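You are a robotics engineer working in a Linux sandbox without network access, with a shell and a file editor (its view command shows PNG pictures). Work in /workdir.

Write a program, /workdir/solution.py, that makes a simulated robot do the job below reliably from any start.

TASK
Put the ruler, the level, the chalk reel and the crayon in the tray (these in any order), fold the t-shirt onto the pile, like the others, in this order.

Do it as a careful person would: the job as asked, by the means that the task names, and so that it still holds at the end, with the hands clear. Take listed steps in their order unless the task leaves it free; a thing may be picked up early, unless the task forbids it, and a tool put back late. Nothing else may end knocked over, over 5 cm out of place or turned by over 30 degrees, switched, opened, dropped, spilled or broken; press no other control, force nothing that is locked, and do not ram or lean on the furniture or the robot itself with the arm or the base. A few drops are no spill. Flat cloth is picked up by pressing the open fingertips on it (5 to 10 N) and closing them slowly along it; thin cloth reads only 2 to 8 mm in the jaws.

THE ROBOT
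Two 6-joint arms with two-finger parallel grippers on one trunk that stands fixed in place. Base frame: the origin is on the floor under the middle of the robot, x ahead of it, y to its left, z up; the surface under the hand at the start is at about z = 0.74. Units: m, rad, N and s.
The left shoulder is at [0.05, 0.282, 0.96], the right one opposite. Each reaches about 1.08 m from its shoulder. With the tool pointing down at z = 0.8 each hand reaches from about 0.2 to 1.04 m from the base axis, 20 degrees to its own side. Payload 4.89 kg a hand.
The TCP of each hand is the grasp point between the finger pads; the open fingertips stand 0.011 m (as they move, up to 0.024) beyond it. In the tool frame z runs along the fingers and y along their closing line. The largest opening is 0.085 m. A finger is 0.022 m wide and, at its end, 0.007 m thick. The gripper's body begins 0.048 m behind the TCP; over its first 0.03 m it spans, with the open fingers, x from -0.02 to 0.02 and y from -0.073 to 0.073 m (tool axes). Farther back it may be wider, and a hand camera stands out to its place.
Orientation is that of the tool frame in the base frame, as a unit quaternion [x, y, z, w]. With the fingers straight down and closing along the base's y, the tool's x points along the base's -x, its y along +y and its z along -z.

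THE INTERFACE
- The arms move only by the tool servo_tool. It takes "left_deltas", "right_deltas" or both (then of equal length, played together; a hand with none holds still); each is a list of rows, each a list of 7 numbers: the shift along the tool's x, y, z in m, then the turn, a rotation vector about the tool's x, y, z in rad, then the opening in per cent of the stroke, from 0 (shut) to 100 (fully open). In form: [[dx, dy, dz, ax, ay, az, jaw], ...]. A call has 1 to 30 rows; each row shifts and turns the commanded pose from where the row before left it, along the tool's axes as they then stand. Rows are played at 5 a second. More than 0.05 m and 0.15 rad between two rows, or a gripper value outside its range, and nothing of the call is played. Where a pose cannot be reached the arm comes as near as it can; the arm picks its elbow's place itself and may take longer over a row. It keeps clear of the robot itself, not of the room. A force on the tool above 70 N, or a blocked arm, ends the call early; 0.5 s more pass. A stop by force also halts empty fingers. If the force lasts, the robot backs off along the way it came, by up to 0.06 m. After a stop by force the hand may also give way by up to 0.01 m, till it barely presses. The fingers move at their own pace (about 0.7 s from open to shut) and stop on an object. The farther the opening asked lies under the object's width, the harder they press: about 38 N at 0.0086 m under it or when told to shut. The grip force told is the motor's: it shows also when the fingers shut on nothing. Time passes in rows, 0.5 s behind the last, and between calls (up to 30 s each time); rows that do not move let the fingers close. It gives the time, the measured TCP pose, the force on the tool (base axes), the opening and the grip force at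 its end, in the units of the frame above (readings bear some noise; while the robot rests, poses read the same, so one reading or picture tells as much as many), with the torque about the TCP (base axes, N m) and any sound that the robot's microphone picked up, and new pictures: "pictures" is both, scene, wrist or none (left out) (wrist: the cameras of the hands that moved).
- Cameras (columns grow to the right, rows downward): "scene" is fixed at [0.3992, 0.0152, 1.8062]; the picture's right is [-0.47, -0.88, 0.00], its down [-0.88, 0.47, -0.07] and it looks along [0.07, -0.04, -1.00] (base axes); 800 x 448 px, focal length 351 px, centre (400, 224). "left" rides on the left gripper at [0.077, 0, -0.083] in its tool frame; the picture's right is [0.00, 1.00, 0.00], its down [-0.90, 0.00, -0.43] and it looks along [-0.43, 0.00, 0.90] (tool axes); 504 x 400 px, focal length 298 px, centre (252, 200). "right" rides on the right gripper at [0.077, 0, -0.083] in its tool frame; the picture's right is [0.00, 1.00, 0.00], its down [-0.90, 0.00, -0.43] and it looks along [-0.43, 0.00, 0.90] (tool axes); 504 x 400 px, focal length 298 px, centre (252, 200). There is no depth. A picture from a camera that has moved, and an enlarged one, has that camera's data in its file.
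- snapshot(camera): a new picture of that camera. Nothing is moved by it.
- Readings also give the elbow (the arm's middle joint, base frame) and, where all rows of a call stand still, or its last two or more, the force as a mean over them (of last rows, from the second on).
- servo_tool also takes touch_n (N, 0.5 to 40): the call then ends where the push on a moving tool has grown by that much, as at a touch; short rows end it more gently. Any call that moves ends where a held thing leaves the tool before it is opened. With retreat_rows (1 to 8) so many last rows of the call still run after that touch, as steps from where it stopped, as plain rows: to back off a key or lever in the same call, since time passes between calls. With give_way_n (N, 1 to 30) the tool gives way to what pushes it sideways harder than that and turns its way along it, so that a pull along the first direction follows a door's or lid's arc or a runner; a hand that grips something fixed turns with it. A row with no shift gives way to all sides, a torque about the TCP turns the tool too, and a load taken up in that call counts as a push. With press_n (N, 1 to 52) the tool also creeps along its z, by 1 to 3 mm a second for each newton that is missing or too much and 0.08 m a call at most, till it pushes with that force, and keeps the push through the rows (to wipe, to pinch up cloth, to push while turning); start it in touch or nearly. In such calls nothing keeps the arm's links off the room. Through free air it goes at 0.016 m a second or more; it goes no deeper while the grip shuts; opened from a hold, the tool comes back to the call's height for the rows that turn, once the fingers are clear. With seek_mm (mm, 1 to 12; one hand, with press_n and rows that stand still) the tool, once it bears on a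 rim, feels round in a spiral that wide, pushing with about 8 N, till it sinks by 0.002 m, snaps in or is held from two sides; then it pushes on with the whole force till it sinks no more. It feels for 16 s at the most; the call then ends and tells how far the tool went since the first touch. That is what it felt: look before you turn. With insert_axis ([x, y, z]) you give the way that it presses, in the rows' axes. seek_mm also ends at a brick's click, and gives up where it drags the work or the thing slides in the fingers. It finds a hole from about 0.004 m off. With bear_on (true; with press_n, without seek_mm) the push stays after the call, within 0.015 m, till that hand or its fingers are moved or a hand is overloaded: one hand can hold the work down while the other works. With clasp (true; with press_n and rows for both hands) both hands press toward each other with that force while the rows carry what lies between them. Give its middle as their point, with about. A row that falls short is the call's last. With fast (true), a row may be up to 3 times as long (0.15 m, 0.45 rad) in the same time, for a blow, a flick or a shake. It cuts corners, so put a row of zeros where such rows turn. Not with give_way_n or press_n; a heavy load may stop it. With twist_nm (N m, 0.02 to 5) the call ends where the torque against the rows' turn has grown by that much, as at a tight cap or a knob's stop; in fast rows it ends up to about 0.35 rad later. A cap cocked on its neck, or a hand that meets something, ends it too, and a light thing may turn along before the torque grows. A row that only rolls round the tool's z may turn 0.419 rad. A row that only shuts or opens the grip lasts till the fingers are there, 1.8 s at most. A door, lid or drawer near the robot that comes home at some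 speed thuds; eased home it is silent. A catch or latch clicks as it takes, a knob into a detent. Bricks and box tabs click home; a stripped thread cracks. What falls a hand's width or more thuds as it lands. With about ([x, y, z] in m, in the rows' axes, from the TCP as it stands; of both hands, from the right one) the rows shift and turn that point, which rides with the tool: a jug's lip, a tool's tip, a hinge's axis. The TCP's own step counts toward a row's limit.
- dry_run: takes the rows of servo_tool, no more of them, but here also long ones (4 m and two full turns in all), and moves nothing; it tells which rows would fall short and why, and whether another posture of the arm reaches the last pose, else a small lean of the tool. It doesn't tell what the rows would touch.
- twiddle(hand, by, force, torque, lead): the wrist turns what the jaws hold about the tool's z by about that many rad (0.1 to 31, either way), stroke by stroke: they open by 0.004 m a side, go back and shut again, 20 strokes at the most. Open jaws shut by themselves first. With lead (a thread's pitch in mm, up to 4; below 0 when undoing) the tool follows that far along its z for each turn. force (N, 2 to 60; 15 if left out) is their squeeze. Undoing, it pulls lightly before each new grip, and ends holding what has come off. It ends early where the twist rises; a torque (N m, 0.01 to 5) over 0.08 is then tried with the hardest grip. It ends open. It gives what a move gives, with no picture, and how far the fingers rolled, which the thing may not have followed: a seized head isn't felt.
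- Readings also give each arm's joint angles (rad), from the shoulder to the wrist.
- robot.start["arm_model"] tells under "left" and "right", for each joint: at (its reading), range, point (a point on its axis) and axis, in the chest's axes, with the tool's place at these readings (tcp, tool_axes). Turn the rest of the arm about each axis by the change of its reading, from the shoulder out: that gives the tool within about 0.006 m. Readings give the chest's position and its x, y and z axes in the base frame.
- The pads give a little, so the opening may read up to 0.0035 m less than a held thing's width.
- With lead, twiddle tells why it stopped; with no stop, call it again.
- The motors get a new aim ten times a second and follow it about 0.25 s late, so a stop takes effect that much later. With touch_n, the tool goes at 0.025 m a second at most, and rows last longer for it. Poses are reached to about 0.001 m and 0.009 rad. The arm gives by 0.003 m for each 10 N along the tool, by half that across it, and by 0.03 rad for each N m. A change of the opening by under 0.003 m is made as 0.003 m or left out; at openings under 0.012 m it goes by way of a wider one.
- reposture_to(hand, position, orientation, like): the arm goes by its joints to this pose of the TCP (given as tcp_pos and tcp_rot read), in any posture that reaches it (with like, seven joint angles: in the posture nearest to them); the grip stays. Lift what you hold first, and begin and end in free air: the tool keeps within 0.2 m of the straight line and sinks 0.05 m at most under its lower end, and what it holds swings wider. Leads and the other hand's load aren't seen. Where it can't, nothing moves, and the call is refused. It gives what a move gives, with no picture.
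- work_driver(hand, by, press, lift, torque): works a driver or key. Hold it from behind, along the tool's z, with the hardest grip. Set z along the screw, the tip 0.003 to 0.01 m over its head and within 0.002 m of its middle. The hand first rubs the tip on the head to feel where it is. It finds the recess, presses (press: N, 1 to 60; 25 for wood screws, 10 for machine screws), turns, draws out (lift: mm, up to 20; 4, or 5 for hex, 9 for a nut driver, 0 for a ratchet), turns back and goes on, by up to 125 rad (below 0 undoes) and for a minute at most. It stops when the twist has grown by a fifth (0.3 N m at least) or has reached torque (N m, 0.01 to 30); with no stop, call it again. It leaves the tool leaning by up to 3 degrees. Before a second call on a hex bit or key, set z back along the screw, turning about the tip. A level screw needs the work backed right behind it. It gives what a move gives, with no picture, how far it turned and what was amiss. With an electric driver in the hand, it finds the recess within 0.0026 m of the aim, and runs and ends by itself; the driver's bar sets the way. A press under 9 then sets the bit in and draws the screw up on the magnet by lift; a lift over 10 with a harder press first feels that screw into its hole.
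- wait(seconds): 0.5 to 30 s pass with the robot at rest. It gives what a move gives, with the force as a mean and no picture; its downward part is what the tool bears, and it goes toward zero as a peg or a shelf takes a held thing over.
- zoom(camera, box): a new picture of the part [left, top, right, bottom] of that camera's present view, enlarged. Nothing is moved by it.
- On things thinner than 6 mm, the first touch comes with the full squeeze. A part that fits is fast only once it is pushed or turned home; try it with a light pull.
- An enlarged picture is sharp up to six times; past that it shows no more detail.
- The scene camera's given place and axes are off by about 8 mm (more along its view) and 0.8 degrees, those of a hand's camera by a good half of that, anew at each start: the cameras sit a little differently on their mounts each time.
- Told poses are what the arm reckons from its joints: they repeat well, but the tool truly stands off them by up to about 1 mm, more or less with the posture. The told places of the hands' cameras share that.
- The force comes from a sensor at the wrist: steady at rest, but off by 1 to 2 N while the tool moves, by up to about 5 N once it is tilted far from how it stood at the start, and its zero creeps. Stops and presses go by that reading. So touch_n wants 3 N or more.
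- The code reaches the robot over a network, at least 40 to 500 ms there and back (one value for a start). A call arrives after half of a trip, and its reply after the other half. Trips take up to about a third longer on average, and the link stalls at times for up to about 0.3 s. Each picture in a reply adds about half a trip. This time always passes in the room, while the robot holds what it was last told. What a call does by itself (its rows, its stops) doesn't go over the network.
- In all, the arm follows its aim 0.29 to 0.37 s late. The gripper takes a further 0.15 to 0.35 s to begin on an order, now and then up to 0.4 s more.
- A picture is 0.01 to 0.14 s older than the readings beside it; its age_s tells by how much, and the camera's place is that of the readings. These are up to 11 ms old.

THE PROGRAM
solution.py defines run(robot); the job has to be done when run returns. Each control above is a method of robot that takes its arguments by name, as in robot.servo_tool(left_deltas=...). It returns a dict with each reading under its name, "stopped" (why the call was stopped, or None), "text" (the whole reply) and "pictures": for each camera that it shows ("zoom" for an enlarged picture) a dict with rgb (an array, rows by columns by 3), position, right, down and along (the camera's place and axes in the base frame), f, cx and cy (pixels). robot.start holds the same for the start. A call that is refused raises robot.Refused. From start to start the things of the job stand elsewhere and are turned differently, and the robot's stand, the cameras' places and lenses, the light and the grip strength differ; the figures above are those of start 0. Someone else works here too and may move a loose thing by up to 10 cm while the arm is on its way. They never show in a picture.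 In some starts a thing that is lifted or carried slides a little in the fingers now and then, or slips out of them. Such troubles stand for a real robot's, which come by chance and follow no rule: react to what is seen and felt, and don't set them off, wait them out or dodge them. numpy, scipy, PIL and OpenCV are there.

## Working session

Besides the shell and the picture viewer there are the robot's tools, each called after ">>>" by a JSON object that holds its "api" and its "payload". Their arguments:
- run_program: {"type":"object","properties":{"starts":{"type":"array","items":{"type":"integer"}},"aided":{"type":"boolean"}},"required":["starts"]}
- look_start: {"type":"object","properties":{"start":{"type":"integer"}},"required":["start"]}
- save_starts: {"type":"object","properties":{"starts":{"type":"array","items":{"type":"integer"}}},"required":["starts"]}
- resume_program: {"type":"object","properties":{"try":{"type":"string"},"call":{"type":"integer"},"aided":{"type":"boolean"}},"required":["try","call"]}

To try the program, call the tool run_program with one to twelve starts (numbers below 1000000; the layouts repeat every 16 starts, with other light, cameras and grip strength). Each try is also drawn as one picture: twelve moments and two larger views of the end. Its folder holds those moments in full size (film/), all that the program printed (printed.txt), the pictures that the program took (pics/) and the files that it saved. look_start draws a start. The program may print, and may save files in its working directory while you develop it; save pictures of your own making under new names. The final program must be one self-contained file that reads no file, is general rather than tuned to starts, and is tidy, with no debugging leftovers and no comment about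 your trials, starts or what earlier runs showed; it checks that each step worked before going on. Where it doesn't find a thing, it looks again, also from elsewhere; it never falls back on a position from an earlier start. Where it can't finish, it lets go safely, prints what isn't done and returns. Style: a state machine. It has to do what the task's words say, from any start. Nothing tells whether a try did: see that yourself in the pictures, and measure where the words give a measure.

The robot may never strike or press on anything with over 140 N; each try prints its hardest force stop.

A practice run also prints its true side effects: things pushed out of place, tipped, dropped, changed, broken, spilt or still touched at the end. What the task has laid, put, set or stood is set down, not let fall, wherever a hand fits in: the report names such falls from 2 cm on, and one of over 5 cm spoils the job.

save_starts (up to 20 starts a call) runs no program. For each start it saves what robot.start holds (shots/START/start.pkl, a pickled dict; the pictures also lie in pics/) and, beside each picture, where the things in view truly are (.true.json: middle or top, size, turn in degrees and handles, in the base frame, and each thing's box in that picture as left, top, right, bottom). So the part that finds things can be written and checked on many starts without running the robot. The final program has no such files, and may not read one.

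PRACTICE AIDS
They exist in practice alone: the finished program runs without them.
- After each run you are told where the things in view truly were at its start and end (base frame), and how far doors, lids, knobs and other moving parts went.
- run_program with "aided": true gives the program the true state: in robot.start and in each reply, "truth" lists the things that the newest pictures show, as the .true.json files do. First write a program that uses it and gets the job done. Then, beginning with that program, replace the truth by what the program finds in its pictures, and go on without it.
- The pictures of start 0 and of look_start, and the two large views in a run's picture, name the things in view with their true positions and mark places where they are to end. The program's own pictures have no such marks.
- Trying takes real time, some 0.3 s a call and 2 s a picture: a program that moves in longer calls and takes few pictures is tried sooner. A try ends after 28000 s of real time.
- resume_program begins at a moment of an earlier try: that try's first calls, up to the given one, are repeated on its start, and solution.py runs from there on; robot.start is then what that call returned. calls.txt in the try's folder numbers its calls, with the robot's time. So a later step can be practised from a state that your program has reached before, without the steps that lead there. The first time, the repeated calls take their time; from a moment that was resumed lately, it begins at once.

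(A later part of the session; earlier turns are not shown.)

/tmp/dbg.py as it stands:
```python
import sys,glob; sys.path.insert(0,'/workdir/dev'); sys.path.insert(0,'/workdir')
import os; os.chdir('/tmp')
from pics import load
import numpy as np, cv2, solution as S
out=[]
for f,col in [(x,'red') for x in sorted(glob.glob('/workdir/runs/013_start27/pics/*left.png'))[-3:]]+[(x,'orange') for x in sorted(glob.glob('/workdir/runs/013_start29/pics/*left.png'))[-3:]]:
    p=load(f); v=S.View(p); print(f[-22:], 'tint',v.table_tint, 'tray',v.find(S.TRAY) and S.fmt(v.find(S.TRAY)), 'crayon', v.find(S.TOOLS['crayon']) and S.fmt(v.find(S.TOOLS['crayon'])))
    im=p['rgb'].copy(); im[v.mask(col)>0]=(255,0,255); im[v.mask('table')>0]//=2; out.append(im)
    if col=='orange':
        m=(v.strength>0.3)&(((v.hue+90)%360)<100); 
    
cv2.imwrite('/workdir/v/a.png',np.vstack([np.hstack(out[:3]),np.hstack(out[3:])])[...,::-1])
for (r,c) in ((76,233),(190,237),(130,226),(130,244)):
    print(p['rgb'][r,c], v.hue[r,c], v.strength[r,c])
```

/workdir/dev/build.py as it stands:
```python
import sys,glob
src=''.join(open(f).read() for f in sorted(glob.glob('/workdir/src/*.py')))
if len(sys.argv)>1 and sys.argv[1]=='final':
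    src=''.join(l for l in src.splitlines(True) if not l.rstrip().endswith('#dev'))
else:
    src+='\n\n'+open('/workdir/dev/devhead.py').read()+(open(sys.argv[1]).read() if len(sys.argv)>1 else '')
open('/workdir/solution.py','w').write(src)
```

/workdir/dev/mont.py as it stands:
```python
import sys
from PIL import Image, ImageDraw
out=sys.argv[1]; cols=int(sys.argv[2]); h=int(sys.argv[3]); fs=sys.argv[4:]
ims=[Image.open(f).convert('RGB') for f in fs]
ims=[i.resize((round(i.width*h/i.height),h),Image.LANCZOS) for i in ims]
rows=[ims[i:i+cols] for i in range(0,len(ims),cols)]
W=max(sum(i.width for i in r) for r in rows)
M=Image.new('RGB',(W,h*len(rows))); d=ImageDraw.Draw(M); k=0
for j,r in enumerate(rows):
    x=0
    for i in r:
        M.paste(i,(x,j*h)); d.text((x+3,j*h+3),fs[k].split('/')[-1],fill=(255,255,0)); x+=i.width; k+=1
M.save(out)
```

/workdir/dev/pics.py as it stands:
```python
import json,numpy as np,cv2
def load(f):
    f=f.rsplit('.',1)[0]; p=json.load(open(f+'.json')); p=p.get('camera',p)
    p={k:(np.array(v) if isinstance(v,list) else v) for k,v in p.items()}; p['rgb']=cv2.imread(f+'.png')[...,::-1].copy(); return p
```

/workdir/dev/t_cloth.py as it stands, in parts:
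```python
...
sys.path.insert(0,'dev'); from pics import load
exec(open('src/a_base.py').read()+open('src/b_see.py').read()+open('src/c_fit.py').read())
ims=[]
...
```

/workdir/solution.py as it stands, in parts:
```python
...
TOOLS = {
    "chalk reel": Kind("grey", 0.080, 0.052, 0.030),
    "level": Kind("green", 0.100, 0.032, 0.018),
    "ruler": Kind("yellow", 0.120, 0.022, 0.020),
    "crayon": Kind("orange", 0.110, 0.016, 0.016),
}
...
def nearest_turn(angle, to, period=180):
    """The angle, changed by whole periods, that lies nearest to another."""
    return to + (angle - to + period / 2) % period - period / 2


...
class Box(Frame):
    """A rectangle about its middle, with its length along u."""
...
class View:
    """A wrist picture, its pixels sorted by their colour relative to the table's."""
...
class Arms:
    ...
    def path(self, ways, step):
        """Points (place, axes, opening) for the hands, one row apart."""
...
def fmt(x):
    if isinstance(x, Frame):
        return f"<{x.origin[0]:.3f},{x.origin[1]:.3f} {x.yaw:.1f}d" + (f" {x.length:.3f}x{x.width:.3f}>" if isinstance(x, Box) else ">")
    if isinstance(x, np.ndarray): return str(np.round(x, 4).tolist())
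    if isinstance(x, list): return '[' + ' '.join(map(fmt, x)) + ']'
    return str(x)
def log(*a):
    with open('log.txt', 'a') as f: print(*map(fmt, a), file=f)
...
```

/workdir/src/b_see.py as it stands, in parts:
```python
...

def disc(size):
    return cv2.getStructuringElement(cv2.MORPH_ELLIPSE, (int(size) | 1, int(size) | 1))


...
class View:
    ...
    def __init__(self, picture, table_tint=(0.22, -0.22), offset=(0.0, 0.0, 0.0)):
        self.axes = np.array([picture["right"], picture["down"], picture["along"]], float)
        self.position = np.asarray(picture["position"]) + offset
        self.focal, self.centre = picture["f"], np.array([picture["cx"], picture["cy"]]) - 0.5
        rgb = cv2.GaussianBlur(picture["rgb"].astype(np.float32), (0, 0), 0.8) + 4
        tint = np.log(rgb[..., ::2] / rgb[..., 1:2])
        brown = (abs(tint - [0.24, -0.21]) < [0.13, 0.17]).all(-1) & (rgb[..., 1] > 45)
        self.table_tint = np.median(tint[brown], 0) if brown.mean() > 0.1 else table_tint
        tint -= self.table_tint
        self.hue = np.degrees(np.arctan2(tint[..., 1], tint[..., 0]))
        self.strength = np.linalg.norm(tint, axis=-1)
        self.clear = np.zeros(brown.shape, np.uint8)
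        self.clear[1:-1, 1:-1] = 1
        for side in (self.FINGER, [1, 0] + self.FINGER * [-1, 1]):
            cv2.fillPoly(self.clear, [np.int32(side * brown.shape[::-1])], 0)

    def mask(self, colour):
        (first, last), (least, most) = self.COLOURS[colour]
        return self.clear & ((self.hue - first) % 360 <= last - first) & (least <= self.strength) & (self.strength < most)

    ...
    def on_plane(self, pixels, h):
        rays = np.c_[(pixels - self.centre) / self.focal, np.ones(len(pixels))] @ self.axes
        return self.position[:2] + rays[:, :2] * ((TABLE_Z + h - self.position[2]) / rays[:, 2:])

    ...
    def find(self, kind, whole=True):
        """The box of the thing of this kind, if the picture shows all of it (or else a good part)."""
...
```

View /workdir/v/a.png

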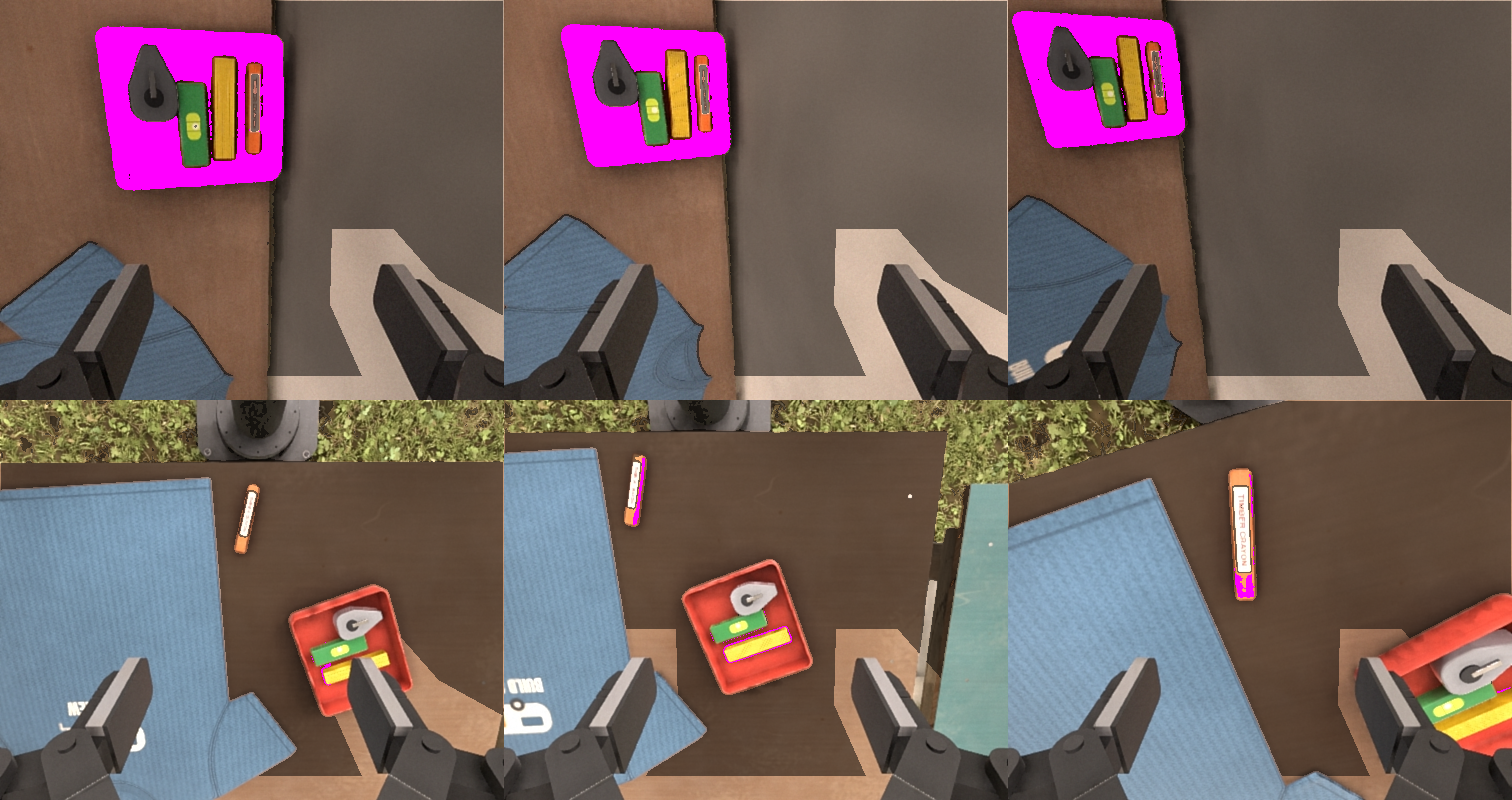

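>>> {"api": "save_starts", "payload": {"starts": [100,101,102,103,104,105,106,107,108,109,110,111,112,113,114,115,116,117,118,119]}}

```text
shots/100: start.pkl, pics/000_scene.true.json, pics/000_right.true.json, pics/000_left.true.json
shots/101: start.pkl, pics/000_scene.true.json, pics/000_right.true.json, pics/000_left.true.json
shots/102: start.pkl, pics/000_scene.true.json, pics/000_right.true.json, pics/000_left.true.json
shots/103: start.pkl, pics/000_scene.true.json, pics/000_right.true.json, pics/000_left.true.json
shots/104: start.pkl, pics/000_scene.true.json, pics/000_right.true.json, pics/000_left.true.json
shots/105: start.pkl, pics/000_scene.true.json, pics/000_right.true.json, pics/000_left.true.json
shots/106: start.pkl, pics/000_scene.true.json, pics/000_right.true.json, pics/000_left.true.json
shots/107: start.pkl, pics/000_scene.true.json, pics/000_right.true.json, pics/000_left.true.json
shots/108: start.pkl, pics/000_scene.true.json, pics/000_right.true.json, pics/000_left.true.json
shots/109: start.pkl, pics/000_scene.true.json, pics/000_right.true.json, pics/000_left.true.json
shots/110: start.pkl, pics/000_scene.true.json, pics/000_right.true.json, pics/000_left.true.json
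shots/111: start.pkl, pics/000_scene.true.json, pics/000_right.true.json, pics/000_left.true.json
shots/112: start.pkl, pics/000_scene.true.json, pics/000_right.true.json, pics/000_left.true.json
shots/113: start.pkl, pics/000_scene.true.json, pics/000_right.true.json, pics/000_left.true.json
shots/114: start.pkl, pics/000_scene.true.json, pics/000_right.true.json, pics/000_left.true.json
shots/115: start.pkl, pics/000_scene.true.json, pics/000_right.true.json, pics/000_left.true.json
shots/116: start.pkl, pics/000_scene.true.json, pics/000_right.true.json, pics/000_left.true.json
shots/117: start.pkl, pics/000_scene.true.json, pics/000_right.true.json, pics/000_left.true.json
shots/118: start.pkl, pics/000_scene.true.json, pics/000_right.true.json, pics/000_left.true.json
shots/119: start.pkl, pics/000_scene.true.json, pics/000_right.true.json, pics/000_left.true.json
```

>>> {"api": "save_starts", "payload": {"starts": [120,121,122,123,124,125,126,127,128,129,130,131,132,133,134,135,136,137,138,139]}}

```text
shots/120: start.pkl, pics/000_scene.true.json, pics/000_right.true.json, pics/000_left.true.json
shots/121: start.pkl, pics/000_scene.true.json, pics/000_right.true.json, pics/000_left.true.json
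shots/122: start.pkl, pics/000_scene.true.json, pics/000_right.true.json, pics/000_left.true.json
shots/123: start.pkl, pics/000_scene.true.json, pics/000_right.true.json, pics/000_left.true.json
shots/124: start.pkl, pics/000_scene.true.json, pics/000_right.true.json, pics/000_left.true.json
shots/125: start.pkl, pics/000_scene.true.json, pics/000_right.true.json, pics/000_left.true.json
shots/126: start.pkl, pics/000_scene.true.json, pics/000_right.true.json, pics/000_left.true.json
shots/127: start.pkl, pics/000_scene.true.json, pics/000_right.true.json, pics/000_left.true.json
shots/128: start.pkl, pics/000_scene.true.json, pics/000_right.true.json, pics/000_left.true.json
shots/129: start.pkl, pics/000_scene.true.json, pics/000_right.true.json, pics/000_left.true.json
shots/130: start.pkl, pics/000_scene.true.json, pics/000_right.true.json, pics/000_left.true.json
shots/131: start.pkl, pics/000_scene.true.json, pics/000_right.true.json, pics/000_left.true.json
shots/132: start.pkl, pics/000_scene.true.json, pics/000_right.true.json, pics/000_left.true.json
shots/133: start.pkl, pics/000_scene.true.json, pics/000_right.true.json, pics/000_left.true.json
shots/134: start.pkl, pics/000_scene.true.json, pics/000_right.true.json, pics/000_left.true.json
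shots/135: start.pkl, pics/000_scene.true.json, pics/000_right.true.json, pics/000_left.true.json
shots/136: start.pkl, pics/000_scene.true.json, pics/000_right.true.json, pics/000_left.true.json
shots/137: start.pkl, pics/000_scene.true.json, pics/000_right.true.json, pics/000_left.true.json
shots/138: start.pkl, pics/000_scene.true.json, pics/000_right.true.json, pics/000_left.true.json
shots/139: start.pkl, pics/000_scene.true.json, pics/000_right.true.json, pics/000_left.true.json
```

>>> {"api": "save_starts", "payload": {"starts": [140,141,142,143,144,145,146,147,148,149,150,151,152,153,154,155,156,157,158,159]}}

```text
shots/140: start.pkl, pics/000_scene.true.json, pics/000_right.true.json, pics/000_left.true.json
shots/141: start.pkl, pics/000_scene.true.json, pics/000_right.true.json, pics/000_left.true.json
shots/142: start.pkl, pics/000_scene.true.json, pics/000_right.true.json, pics/000_left.true.json
shots/143: start.pkl, pics/000_scene.true.json, pics/000_right.true.json, pics/000_left.true.json
shots/144: start.pkl, pics/000_scene.true.json, pics/000_right.true.json, pics/000_left.true.json
shots/145: start.pkl, pics/000_scene.true.json, pics/000_right.true.json, pics/000_left.true.json
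shots/146: start.pkl, pics/000_scene.true.json, pics/000_right.true.json, pics/000_left.true.json
shots/147: start.pkl, pics/000_scene.true.json, pics/000_right.true.json, pics/000_left.true.json
shots/148: start.pkl, pics/000_scene.true.json, pics/000_right.true.json, pics/000_left.true.json
shots/149: start.pkl, pics/000_scene.true.json, pics/000_right.true.json, pics/000_left.true.json
shots/150: start.pkl, pics/000_scene.true.json, pics/000_right.true.json, pics/000_left.true.json
shots/151: start.pkl, pics/000_scene.true.json, pics/000_right.true.json, pics/000_left.true.json
shots/152: start.pkl, pics/000_scene.true.json, pics/000_right.true.json, pics/000_left.true.json
shots/153: start.pkl, pics/000_scene.true.json, pics/000_right.true.json, pics/000_left.true.json
shots/154: start.pkl, pics/000_scene.true.json, pics/000_right.true.json, pics/000_left.true.json
shots/155: start.pkl, pics/000_scene.true.json, pics/000_right.true.json, pics/000_left.true.json
shots/156: start.pkl, pics/000_scene.true.json, pics/000_right.true.json, pics/000_left.true.json
shots/157: start.pkl, pics/000_scene.true.json, pics/000_right.true.json, pics/000_left.true.json
shots/158: start.pkl, pics/000_scene.true.json, pics/000_right.true.json, pics/000_left.true.json
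shots/159: start.pkl, pics/000_scene.true.json, pics/000_right.true.json, pics/000_left.true.json
```

```bash
cd /workdir; ls shots | wc -l; python3 dev/mont.py v/a.png 10 160 $(for s in $(seq 100 159); do echo shots/$s/pics/000_left.png; done)
```

```text
76
```

View /workdir/v/a.png

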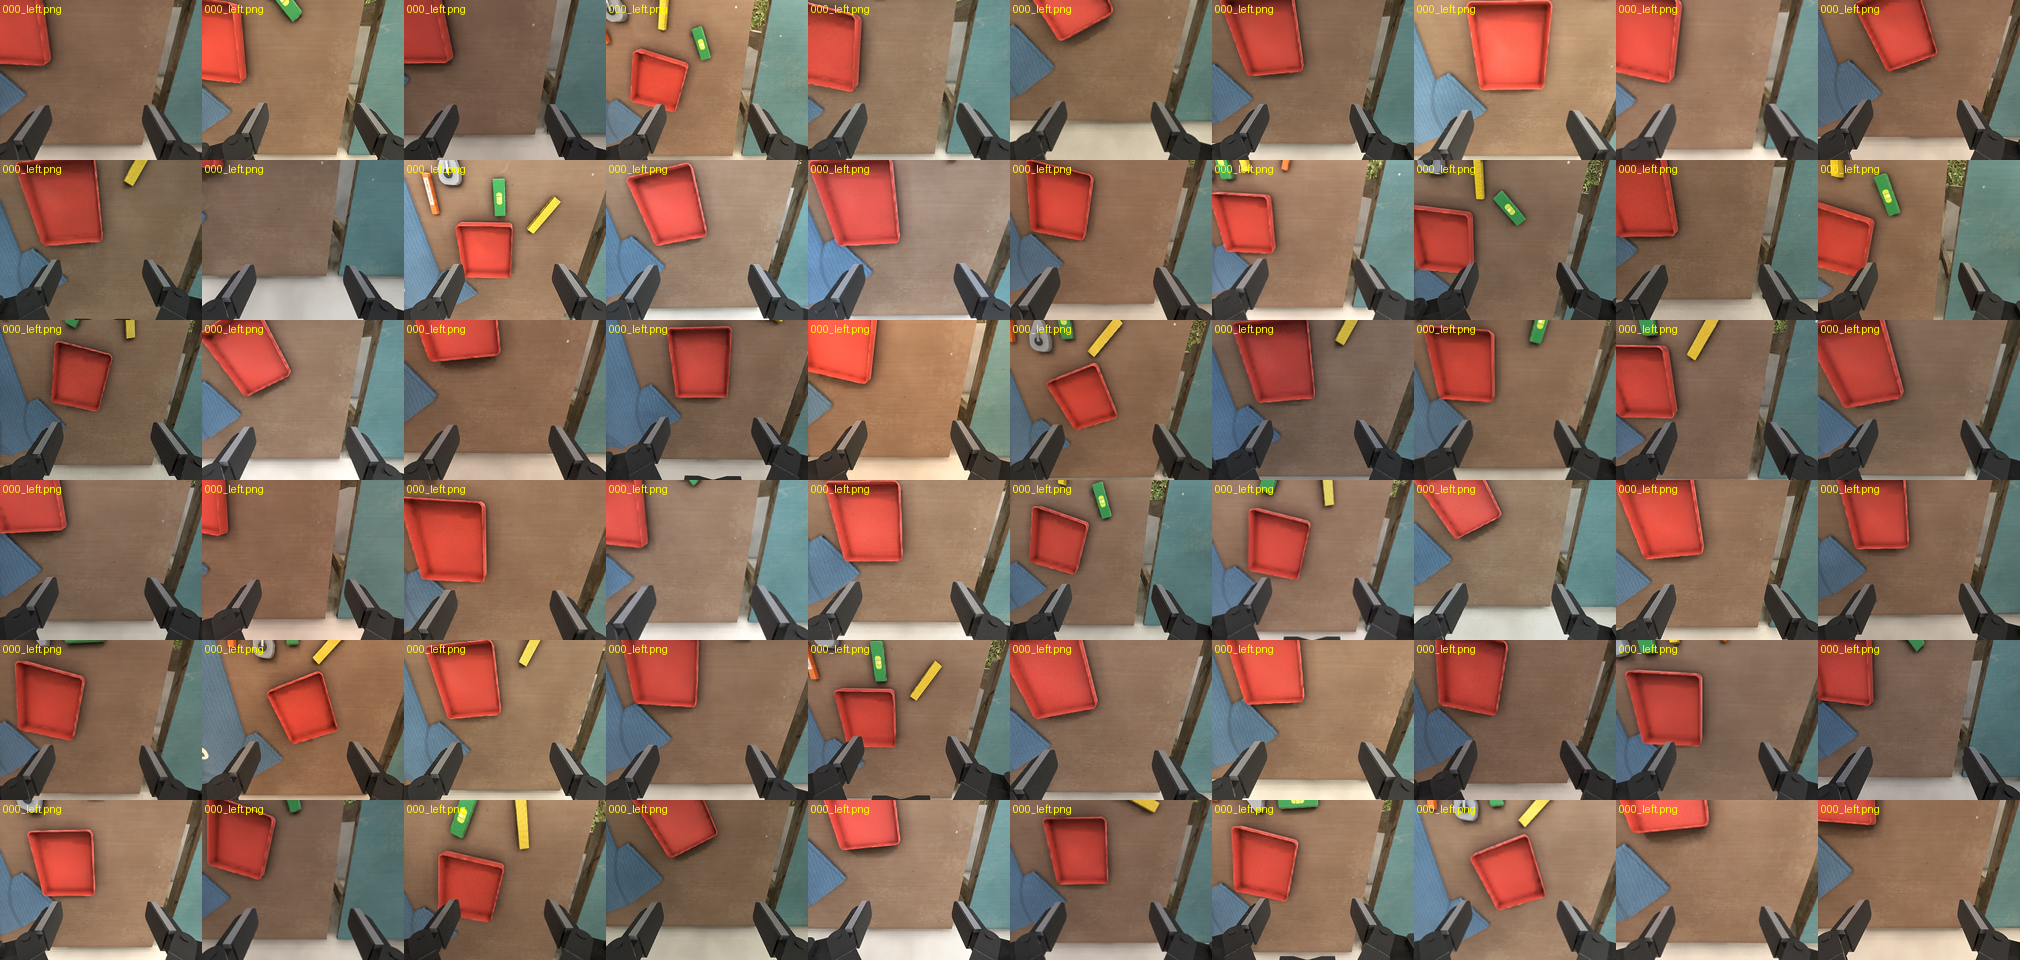

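```bash
cd /workdir; cat > /tmp/st.py <<'EOF'
import sys,glob,json; sys.path[:0]=['/workdir/dev','/workdir']
from pics import load
from rect import project
import numpy as np, cv2
rows=[]
def inpoly(p,pts,z,shape):
    d=np.c_[pts,np.full(len(pts),z)]
    # clip polygon behind the camera crudely by sampling
    g=[]
    m=np.zeros(shape,np.uint8)
    X,Y=np.meshgrid(np.arange(shape[1])+.5,np.arange(shape[0])+.5)
    ray=((X-p['cx'])/p['f'])[...,None]*p['right']+((Y-p['cy'])/p['f'])[...,None]*p['down']+p['along']
    W=p['position'][:2]+ray[...,:2]*((z-p['position'][2])/np.minimum(ray[...,2:],-1e-3))
    tex=np.zeros((2500,2500),np.uint8); cv2.fillPoly(tex,[np.int32(np.array(pts)*1000+[500,1250])],1)
    return cv2.remap(tex,np.float32(W[...,0]*1000+500),np.float32(W[...,1]*1000+1250),cv2.INTER_NEAREST)>0
def box(c,yaw,l,w):
    a=np.radians(yaw); R=np.array([[np.cos(a),-np.sin(a)],[np.sin(a),np.cos(a)]]); return np.array([[1,1],[1,-1],[-1,-1],[-1,1]])*[l/2,w/2]@R.T+c[:2]
import solution as S
for d in sorted(glob.glob('/workdir/shots/*'),key=lambda x:int(x.split('/')[-1])):
    n=int(d.split('/')[-1]); T={}
    for c in('scene','left','right'):
        for t in json.load(open(f'{d}/pics/000_{c}.true.json'))['things']:
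            if 'centre' in t: T[t['name']]=t
    oc=np.array(T['blue t-shirt']['own_corners'])[:,:2]; o=oc[:2].mean(0)
    for c in('left','right'):
        p=load(f'{d}/pics/000_{c}.png'); rgb=cv2.GaussianBlur(p['rgb'].astype(np.float32),(0,0),0.8)+4; tint=np.log(rgb[...,::2]/rgb[...,1:2]); sh=tint.shape[:2]
        clear=S.View(p).clear>0
        tab=inpoly(p,box(o+[0.36,0.6],0,0.7,0.38),0.74,sh)&~inpoly(p,box(np.array(T['tray']['centre']),T['tray']['yaw'],0.26,0.29),0.76,sh)&clear
        tab|=inpoly(p,box(o+[0.72,0.3],0,0.06,0.3),0.74,sh)&clear
        shirt=inpoly(p,np.r_[box(o+[0.2,0.01],3,0.36,0.44)],0.742,sh)&clear|inpoly(p,box(o+[0.55,0.03],3,0.1,0.6),0.742,sh)&clear
        tray=inpoly(p,box(np.array(T['tray']['centre']),T['tray']['yaw'],0.15,0.18),0.77,sh)&clear
        if tab.sum()<300: rows.append((n,c,None,np.median(tint[shirt],0),np.median(rgb[shirt],0))); continue
        t=np.median(tint[tab],0); r=dict(n=n,c=c,tab=t,bright=np.median(rgb[tab],0))
        for k,m in(('shirt',shirt),('tray',tray)):
            if m.sum()>300:
                v=np.median(tint[m],0)-t; r[k]=(np.degrees(np.arctan2(v[1],v[0])),np.linalg.norm(v))
        rows.append(r)
R=[r for r in rows if isinstance(r,dict)]
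print(len(R))
def ext(name,f):
    L=sorted((round(float(f(r)),2),r['n'],r['c'][0]) for r in R if (name.split()[0] in r or name.split()[0]=='x')); print(name,L[:5],'..',L[len(L)//2][0],'..',L[-5:])
ext('x tab0',lambda r:r['tab'][0]); ext('x tab1',lambda r:r['tab'][1]); ext('x G',lambda r:r['bright'][1]); ext('x R',lambda r:r['bright'][0])
for k in('shirt','tray'): ext(k+' hue',lambda r:r[k][0]); ext(k+' str',lambda r:r[k][1])
A=np.array([[r['bright'][1],r['shirt'][1],r['tray'][1],r['tab'][0]-r['tab'][1]] for r in R if 'shirt' in r and 'tray' in r]); print(np.corrcoef(A.T).round(2))
O=[r for r in rows if not isinstance(r,dict)]
print('right only', sorted((round(float(r[4][1])),r[0]) for r in O)[:5], sorted((round(float(r[4][1])),r[0]) for r in O)[-6:])
print('right blue', sorted((round(float(r[3][1]-r[3][0]),2),r[0]) for r in O)[:6], sorted((round(float(r[3][1]-r[3][0]),2),r[0]) for r in O)[-4:])
EOF
python3 /tmp/st.py
```

```text
Traceback (most recent call last):
  File "/tmp/st.py", line 28, in <module>
    tab=inpoly(p,box(o+[0.36,0.6],0,0.7,0.38),0.74,sh)&~inpoly(p,box(np.array(T['tray']['centre']),T['tray']['yaw'],0.26,0.29),0.76,sh)&clear
                                                                              ~^^^^^^^^
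KeyError: 'tray'
```

```bash
cd /workdir; python3 - <<'EOF'
s=open('/tmp/st.py').read()
s=s.replace("for t in json.load(open(f'{d}/pics/000_{c}.true.json'))['things']:","for t in json.load(open(f'/workdir/shots/{n%16}/pics/000_{c}.true.json'))['things']:")
open('/tmp/st.py','w').write(s)
EOF
python3 /tmp/st.py 2>&1 | tail -20
```

```text
149
x tab0 [(0.14, 114, 'l'), (0.14, 126, 'r'), (0.15, 113, 'r'), (0.16, 3, 'r'), (0.16, 113, 'l')] .. 0.23 .. [(0.29, 159, 'r'), (0.3, 131, 'l'), (0.31, 119, 'r'), (0.31, 124, 'l'), (0.32, 141, 'l')]
x tab1 [(-0.32, 124, 'l'), (-0.32, 141, 'l'), (-0.3, 103, 'r'), (-0.3, 119, 'r'), (-0.3, 141, 'r')] .. -0.23 .. [(-0.14, 2, 'r'), (-0.14, 113, 'r'), (-0.14, 126, 'l'), (-0.13, 149, 'r'), (-0.12, 114, 'l')]
x G [(78.99, 15, 'r'), (80.76, 130, 'r'), (81.94, 149, 'r'), (89.62, 153, 'r'), (89.99, 129, 'r')] .. 109.91 .. [(146.02, 114, 'l'), (148.47, 113, 'l'), (148.68, 145, 'r'), (152.91, 107, 'l'), (153.24, 134, 'r')]
x R [(97.1, 149, 'r'), (97.6, 15, 'r'), (102.46, 130, 'r'), (112.35, 153, 'r'), (112.92, 129, 'r')] .. 138.93 .. [(175.67, 115, 'r'), (183.99, 124, 'l'), (188.53, 107, 'l'), (190.4, 134, 'r'), (191.51, 145, 'r')]
shirt hue [(138.63, 103, 'l'), (138.89, 14, 'l'), (139.21, 132, 'l'), (139.22, 107, 'l'), (139.25, 124, 'l')] .. 140.95 .. [(142.0, 133, 'r'), (142.2, 144, 'r'), (142.4, 121, 'r'), (142.85, 114, 'r'), (142.87, 113, 'r')]
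shirt str [(0.57, 14, 'l'), (0.57, 103, 'l'), (0.57, 114, 'l'), (0.57, 132, 'l'), (0.57, 136, 'l')] .. 0.62 .. [(0.65, 129, 'r'), (0.65, 135, 'r'), (0.65, 140, 'r'), (0.65, 141, 'r'), (0.65, 149, 'r')]
tray hue [(0.05, 0, 'l'), (0.25, 103, 'l'), (0.35, 152, 'l'), (0.41, 7, 'l'), (0.63, 101, 'l')] .. 3.12 .. [(6.25, 159, 'l'), (6.36, 111, 'l'), (6.37, 11, 'l'), (7.48, 158, 'l'), (7.62, 9, 'l')]
tray str [(0.64, 9, 'l'), (0.64, 158, 'l'), (0.65, 107, 'r'), (0.65, 124, 'l'), (0.65, 134, 'r')] .. 0.75 .. [(0.79, 117, 'l'), (0.79, 128, 'l'), (0.79, 144, 'l'), (0.8, 0, 'l'), (0.8, 152, 'l')]
[[ 1.   -0.49 -0.4  -0.06]
 [-0.49  1.   -0.2   0.05]
 [-0.4  -0.2   1.   -0.1 ]
 [-0.06  0.05 -0.1   1.  ]]
right only [(106, 152), (123, 148), (142, 157)] [(106, 152), (123, 148), (142, 157)]
right blue [(0.44, 152), (0.45, 157), (0.47, 148)] [(0.44, 152), (0.45, 157), (0.47, 148)]
```

```bash
cd /workdir; python3 - <<'EOF'
p='src/b_see.py'; s=open(p).read()
s=s.replace('''        brown = (abs(tint - [0.24, -0.21]) < [0.13, 0.17]).all(-1) & (rgb[..., 1] > 45)
        self.table_tint = np.median(tint[brown], 0) if brown.mean() > 0.1 else table_tint
        tint -= self.table_tint
''','''        places = self.on_plane(np.argwhere(np.ones(rgb.shape[:2]))[:, ::-1], 0).reshape(tint.shape)
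        brown = (abs(tint - [0.23, -0.22]) < [0.15, 0.17]).all(-1) & (rgb[..., 1] > 45)
        brown &= (abs(places - WORKPLACE.origin) < (WORKPLACE.length / 2, WORKPLACE.width / 2)).all(-1)
        self.table_tint = np.median(tint[brown], 0) if brown.mean() > 0.04 else table_tint
        tint -= self.table_tint
        # Where the red channel is overexposed, the blue one alone tells orange from yellow.
        glare = (rgb[..., 0] > 248) & (tint[..., 1] < -0.14)
        tint[glare] = np.where(tint[glare][:, 1:] > -0.48, (0.35, -0.35), (-0.05, -0.7))
''')
s=s.replace('''def disc(size):''','''WORKPLACE = Box((0.6, -0.25), 0, 0.66, 1.5)  # the part of the table in front of the robot


def disc(size):''',1)
open(p,'w').write(s)
EOF
python3 dev/build.py; cat > dev/t_gain.py <<'EOF'
"""Re-expose run pictures to extreme light and see that the detections stay the same."""
import sys,glob,json,re,numpy as np,collections
sys.path[:0]=['/workdir','/workdir/dev']
import solution as m; from pics import load
import cv2
TARGETS={'same':None,'107':(188,153,116),'134':(192,155,125),'124':(184,135,98),'114':(168,146,129),'149':(95,80,71),'141':(150,109,79),'xx':(205,165,128)}
R=collections.defaultdict(lambda:[0,0,0]); bad=[]
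for d in sys.argv[1:]:
    fs=sorted(glob.glob(d+'/pics/*_left.png'))[1:]
    for f in fs[:12]:
        p=load(f); v=m.View(p); tab=np.median(p['rgb'][v.mask('table')>0],0)+4
        if tab[1]>122: continue
        ref={k:v.find(kind) for k,kind in [*m.TOOLS.items(),('tray',m.TRAY)]}
        for name,t in TARGETS.items():
            if t is None: continue
            q=dict(p); q['rgb']=np.clip(p['rgb']*((np.array(t)-4)/(tab-4)),0,255).astype(np.uint8); w=m.View(q)
            for k,kind in [*m.TOOLS.items(),('tray',m.TRAY)]:
                b=w.find(kind); a=ref[k]
                if a and b and np.linalg.norm(a.origin-b.origin)<0.004 and abs(m.nearest_turn(a.yaw-b.yaw,0))<5: R[k,name][0]+=1
                elif a and not b: R[k,name][1]+=1; bad.append((k,name,'miss',f))
                elif a: R[k,name][2]+=1; bad.append((k,name,'off',f,m.fmt(a),m.fmt(b)))
                elif b: bad.append((k,name,'new',f,m.fmt(b)))
for k in [*m.TOOLS,'tray']: print(k,{n:R[k,n] for n in TARGETS if n!='same'})
for b in bad[:25]: print(b)
EOF
python3 /tmp/dbg.py | head -6; (python3 dev/t_gain.py runs/012_start{0,1,11,12} > /tmp/g1.txt &  python3 dev/t_gain.py runs/013_start{16,18,22,26} > /tmp/g2.txt; wait); cut -c1-220 /tmp/g1.txt /tmp/g2.txt
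```

```text
rt27/pics/111_left.png tint [ 0.31477317 -0.24533056] tray <0.885,0.185 -0.4d 0.207x0.175> crayon <0.957,0.187 90.0d 0.115x0.021>
rt27/pics/113_left.png tint [ 0.31129625 -0.24084607] tray <0.883,0.186 -0.3d 0.206x0.175> crayon None
rt27/pics/115_left.png tint [ 0.31539023 -0.24488457] tray <0.882,0.187 -0.3d 0.207x0.176> crayon <0.953,0.190 88.9d 0.112x0.023>
rt29/pics/109_left.png tint [ 0.25983477 -0.24525663] tray None crayon <0.376,-0.031 -12.3d 0.104x0.012>
rt29/pics/111_left.png tint [ 0.25838223 -0.24437353] tray <0.607,0.156 20.4d 0.201x0.169> crayon <0.378,-0.026 -14.0d 0.106x0.019>
rt29/pics/113_left.png tint [ 0.25918883 -0.24236095] tray None crayon <0.377,-0.032 -14.0d 0.106x0.016>
chalk reel {'107': [34, 0, 0], '134': [34, 0, 0], '124': [34, 0, 0], '114': [34, 0, 0], '149': [34, 0, 0], '141': [34, 0, 0], 'xx': [34, 0, 0]}
level {'107': [30, 0, 0], '134': [30, 0, 0], '124': [30, 0, 0], '114': [30, 0, 0], '149': [30, 0, 0], '141': [30, 0, 0], 'xx': [28, 1, 1]}
ruler {'107': [20, 0, 0], '134': [20, 0, 0], '124': [20, 0, 0], '114': [20, 0, 0], '149': [20, 0, 0], '141': [20, 0, 0], 'xx': [20, 0, 0]}
crayon {'107': [3, 14, 0], '134': [3, 14, 0], '124': [3, 14, 0], '114': [3, 12, 2], '149': [14, 2, 1], '141': [3, 10, 4], 'xx': [3, 14, 0]}
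tray {'107': [27, 0, 0], '134': [27, 0, 0], '124': [27, 0, 0], '114': [27, 0, 0], '149': [27, 0, 0], '141': [27, 0, 0], 'xx': [27, 0, 0]}
('crayon', '107', 'miss', 'runs/012_start0/pics/002_left.png')
('crayon', '134', 'miss', 'runs/012_start0/pics/002_left.png')
('crayon', '124', 'miss', 'runs/012_start0/pics/002_left.png')
('crayon', '114', 'miss', 'runs/012_start0/pics/002_left.png')
('crayon', '141', 'off', 'runs/012_start0/pics/002_left.png', '<0.481,-0.015 -0.4d 0.111x0.023>', '<0.468,-0.008 11.7d 0.088x0.022>')
('crayon', 'xx', 'miss', 'runs/012_start0/pics/002_left.png')
('level', 'xx', 'miss', 'runs/012_start0/pics/005_left.png')
('crayon', '107', 'miss', 'runs/012_start0/pics/010_left.png')
('crayon', '134', 'miss', 'runs/012_start0/pics/010_left.png')
('crayon', '124', 'miss', 'runs/012_start0/pics/010_left.png')
('crayon', '114', 'miss', 'runs/012_start0/pics/010_left.png')
('crayon', '149', 'off', 'runs/012_start0/pics/010_left.png', '<0.489,-0.014 -6.6d 0.103x0.020>', '<0.482,-0.017 -0.3d 0.117x0.022>')
('crayon', '141', 'miss', 'runs/012_start0/pics/010_left.png')
('crayon', 'xx', 'miss', 'runs/012_start0/pics/010_left.png')
('crayon', '107', 'miss', 'runs/012_start0/pics/055_left.png')
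('crayon', '134', 'miss', 'runs/012_start0/pics/055_left.png')
('crayon', '124', 'miss', 'runs/012_start0/pics/055_left.png')
('crayon', '114', 'miss', 'runs/012_start0/pics/055_left.png')
('crayon', '141', 'miss', 'runs/012_start0/pics/055_left.png')
('crayon', 'xx', 'miss', 'runs/012_start0/pics/055_left.png')
('crayon', '107', 'miss', 'runs/012_start0/pics/067_left.png')
('crayon', '134', 'miss', 'runs/012_start0/pics/067_left.png')
('crayon', '124', 'miss', 'runs/012_start0/pics/067_left.png')
('crayon', '114', 'miss', 'runs/012_start0/pics/067_left.png')
('crayon', '141', 'miss', 'runs/012_start0/pics/067_left.png')
chalk reel {'107': [25, 0, 0], '134': [25, 0, 0], '124': [25, 0, 0], '114': [25, 0, 0], '149': [25, 0, 0], '141': [25, 0, 0], 'xx': [25, 0, 0]}
level {'107': [23, 1, 0], '134': [23, 1, 0], '124': [24, 0, 0], '114': [23, 0, 1], '149': [24, 0, 0], '141': [24, 0, 0], 'xx': [21, 3, 0]}
ruler {'107': [16, 0, 1], '134': [16, 0, 1], '124': [16, 0, 1], '114': [16, 0, 1], '149': [17, 0, 0], '141': [17, 0, 0], 'xx': [14, 0, 3]}
crayon {'107': [2, 3, 1], '134': [2, 3, 1], '124': [2, 3, 1], '114': [2, 3, 1], '149': [6, 0, 0], '141': [2, 3, 1], 'xx': [2, 4, 0]}
tray {'107': [21, 0, 0], '134': [21, 0, 0], '124': [21, 0, 0], '114': [21, 0, 0], '149': [21, 0, 0], '141': [21, 0, 0], 'xx': [21, 0, 0]}
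('crayon', '107', 'off', 'runs/013_start16/pics/002_left.png', '<0.478,-0.019 0.6d 0.113x0.021>', '<0.464,-0.012 11.5d 0.087x0.020>')
('crayon', '134', 'off', 'runs/013_start16/pics/002_left.png', '<0.478,-0.019 0.6d 0.113x0.021>', '<0.464,-0.012 11.5d 0.087x0.020>')
('crayon', '124', 'off', 'runs/013_start16/pics/002_left.png', '<0.478,-0.019 0.6d 0.113x0.021>', '<0.464,-0.012 11.5d 0.087x0.020>')
('crayon', '114', 'off', 'runs/013_start16/pics/002_left.png', '<0.478,-0.019 0.6d 0.113x0.021>', '<0.464,-0.012 11.5d 0.087x0.020>')
('crayon', '141', 'off', 'runs/013_start16/pics/002_left.png', '<0.478,-0.019 0.6d 0.113x0.021>', '<0.464,-0.012 11.5d 0.087x0.020>')
('crayon', 'xx', 'miss', 'runs/013_start16/pics/002_left.png')
('level', 'xx', 'miss', 'runs/013_start16/pics/005_left.png')
('crayon', '149', 'new', 'runs/013_start16/pics/010_left.png', '<0.479,-0.020 -0.3d 0.119x0.022>')
('crayon', '107', 'miss', 'runs/013_start16/pics/055_left.png')
('crayon', '134', 'miss', 'runs/013_start16/pics/055_left.png')
('crayon', '124', 'miss', 'runs/013_start16/pics/055_left.png')
('crayon', '114', 'miss', 'runs/013_start16/pics/055_left.png')
('crayon', '141', 'miss', 'runs/013_start16/pics/055_left.png')
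('crayon', 'xx', 'miss', 'runs/013_start16/pics/055_left.png')
('crayon', '149', 'new', 'runs/013_start16/pics/067_left.png', '<0.733,0.127 88.8d 0.113x0.018>')
('crayon', '149', 'new', 'runs/013_start16/pics/088_left.png', '<0.733,0.123 88.8d 0.113x0.017>')
('crayon', '149', 'new', 'runs/013_start18/pics/002_left.png', '<0.369,0.337 -54.7d 0.113x0.021>')
('crayon', '107', 'miss', 'runs/013_start18/pics/012_left.png')
('crayon', '134', 'miss', 'runs/013_start18/pics/012_left.png')
('crayon', '124', 'miss', 'runs/013_start18/pics/012_left.png')
('crayon', '114', 'miss', 'runs/013_start18/pics/012_left.png')
('crayon', '141', 'miss', 'runs/013_start18/pics/012_left.png')
('crayon', 'xx', 'miss', 'runs/013_start18/pics/012_left.png')
('crayon', '149', 'new', 'runs/013_start18/pics/015_left.png', '<0.370,0.338 -56.8d 0.113x0.021>')
('crayon', 'xx', 'new', 'runs/013_start18/pics/015_left.png', '<0.298,0.172 -28.9d 0.089x0.010>')
```

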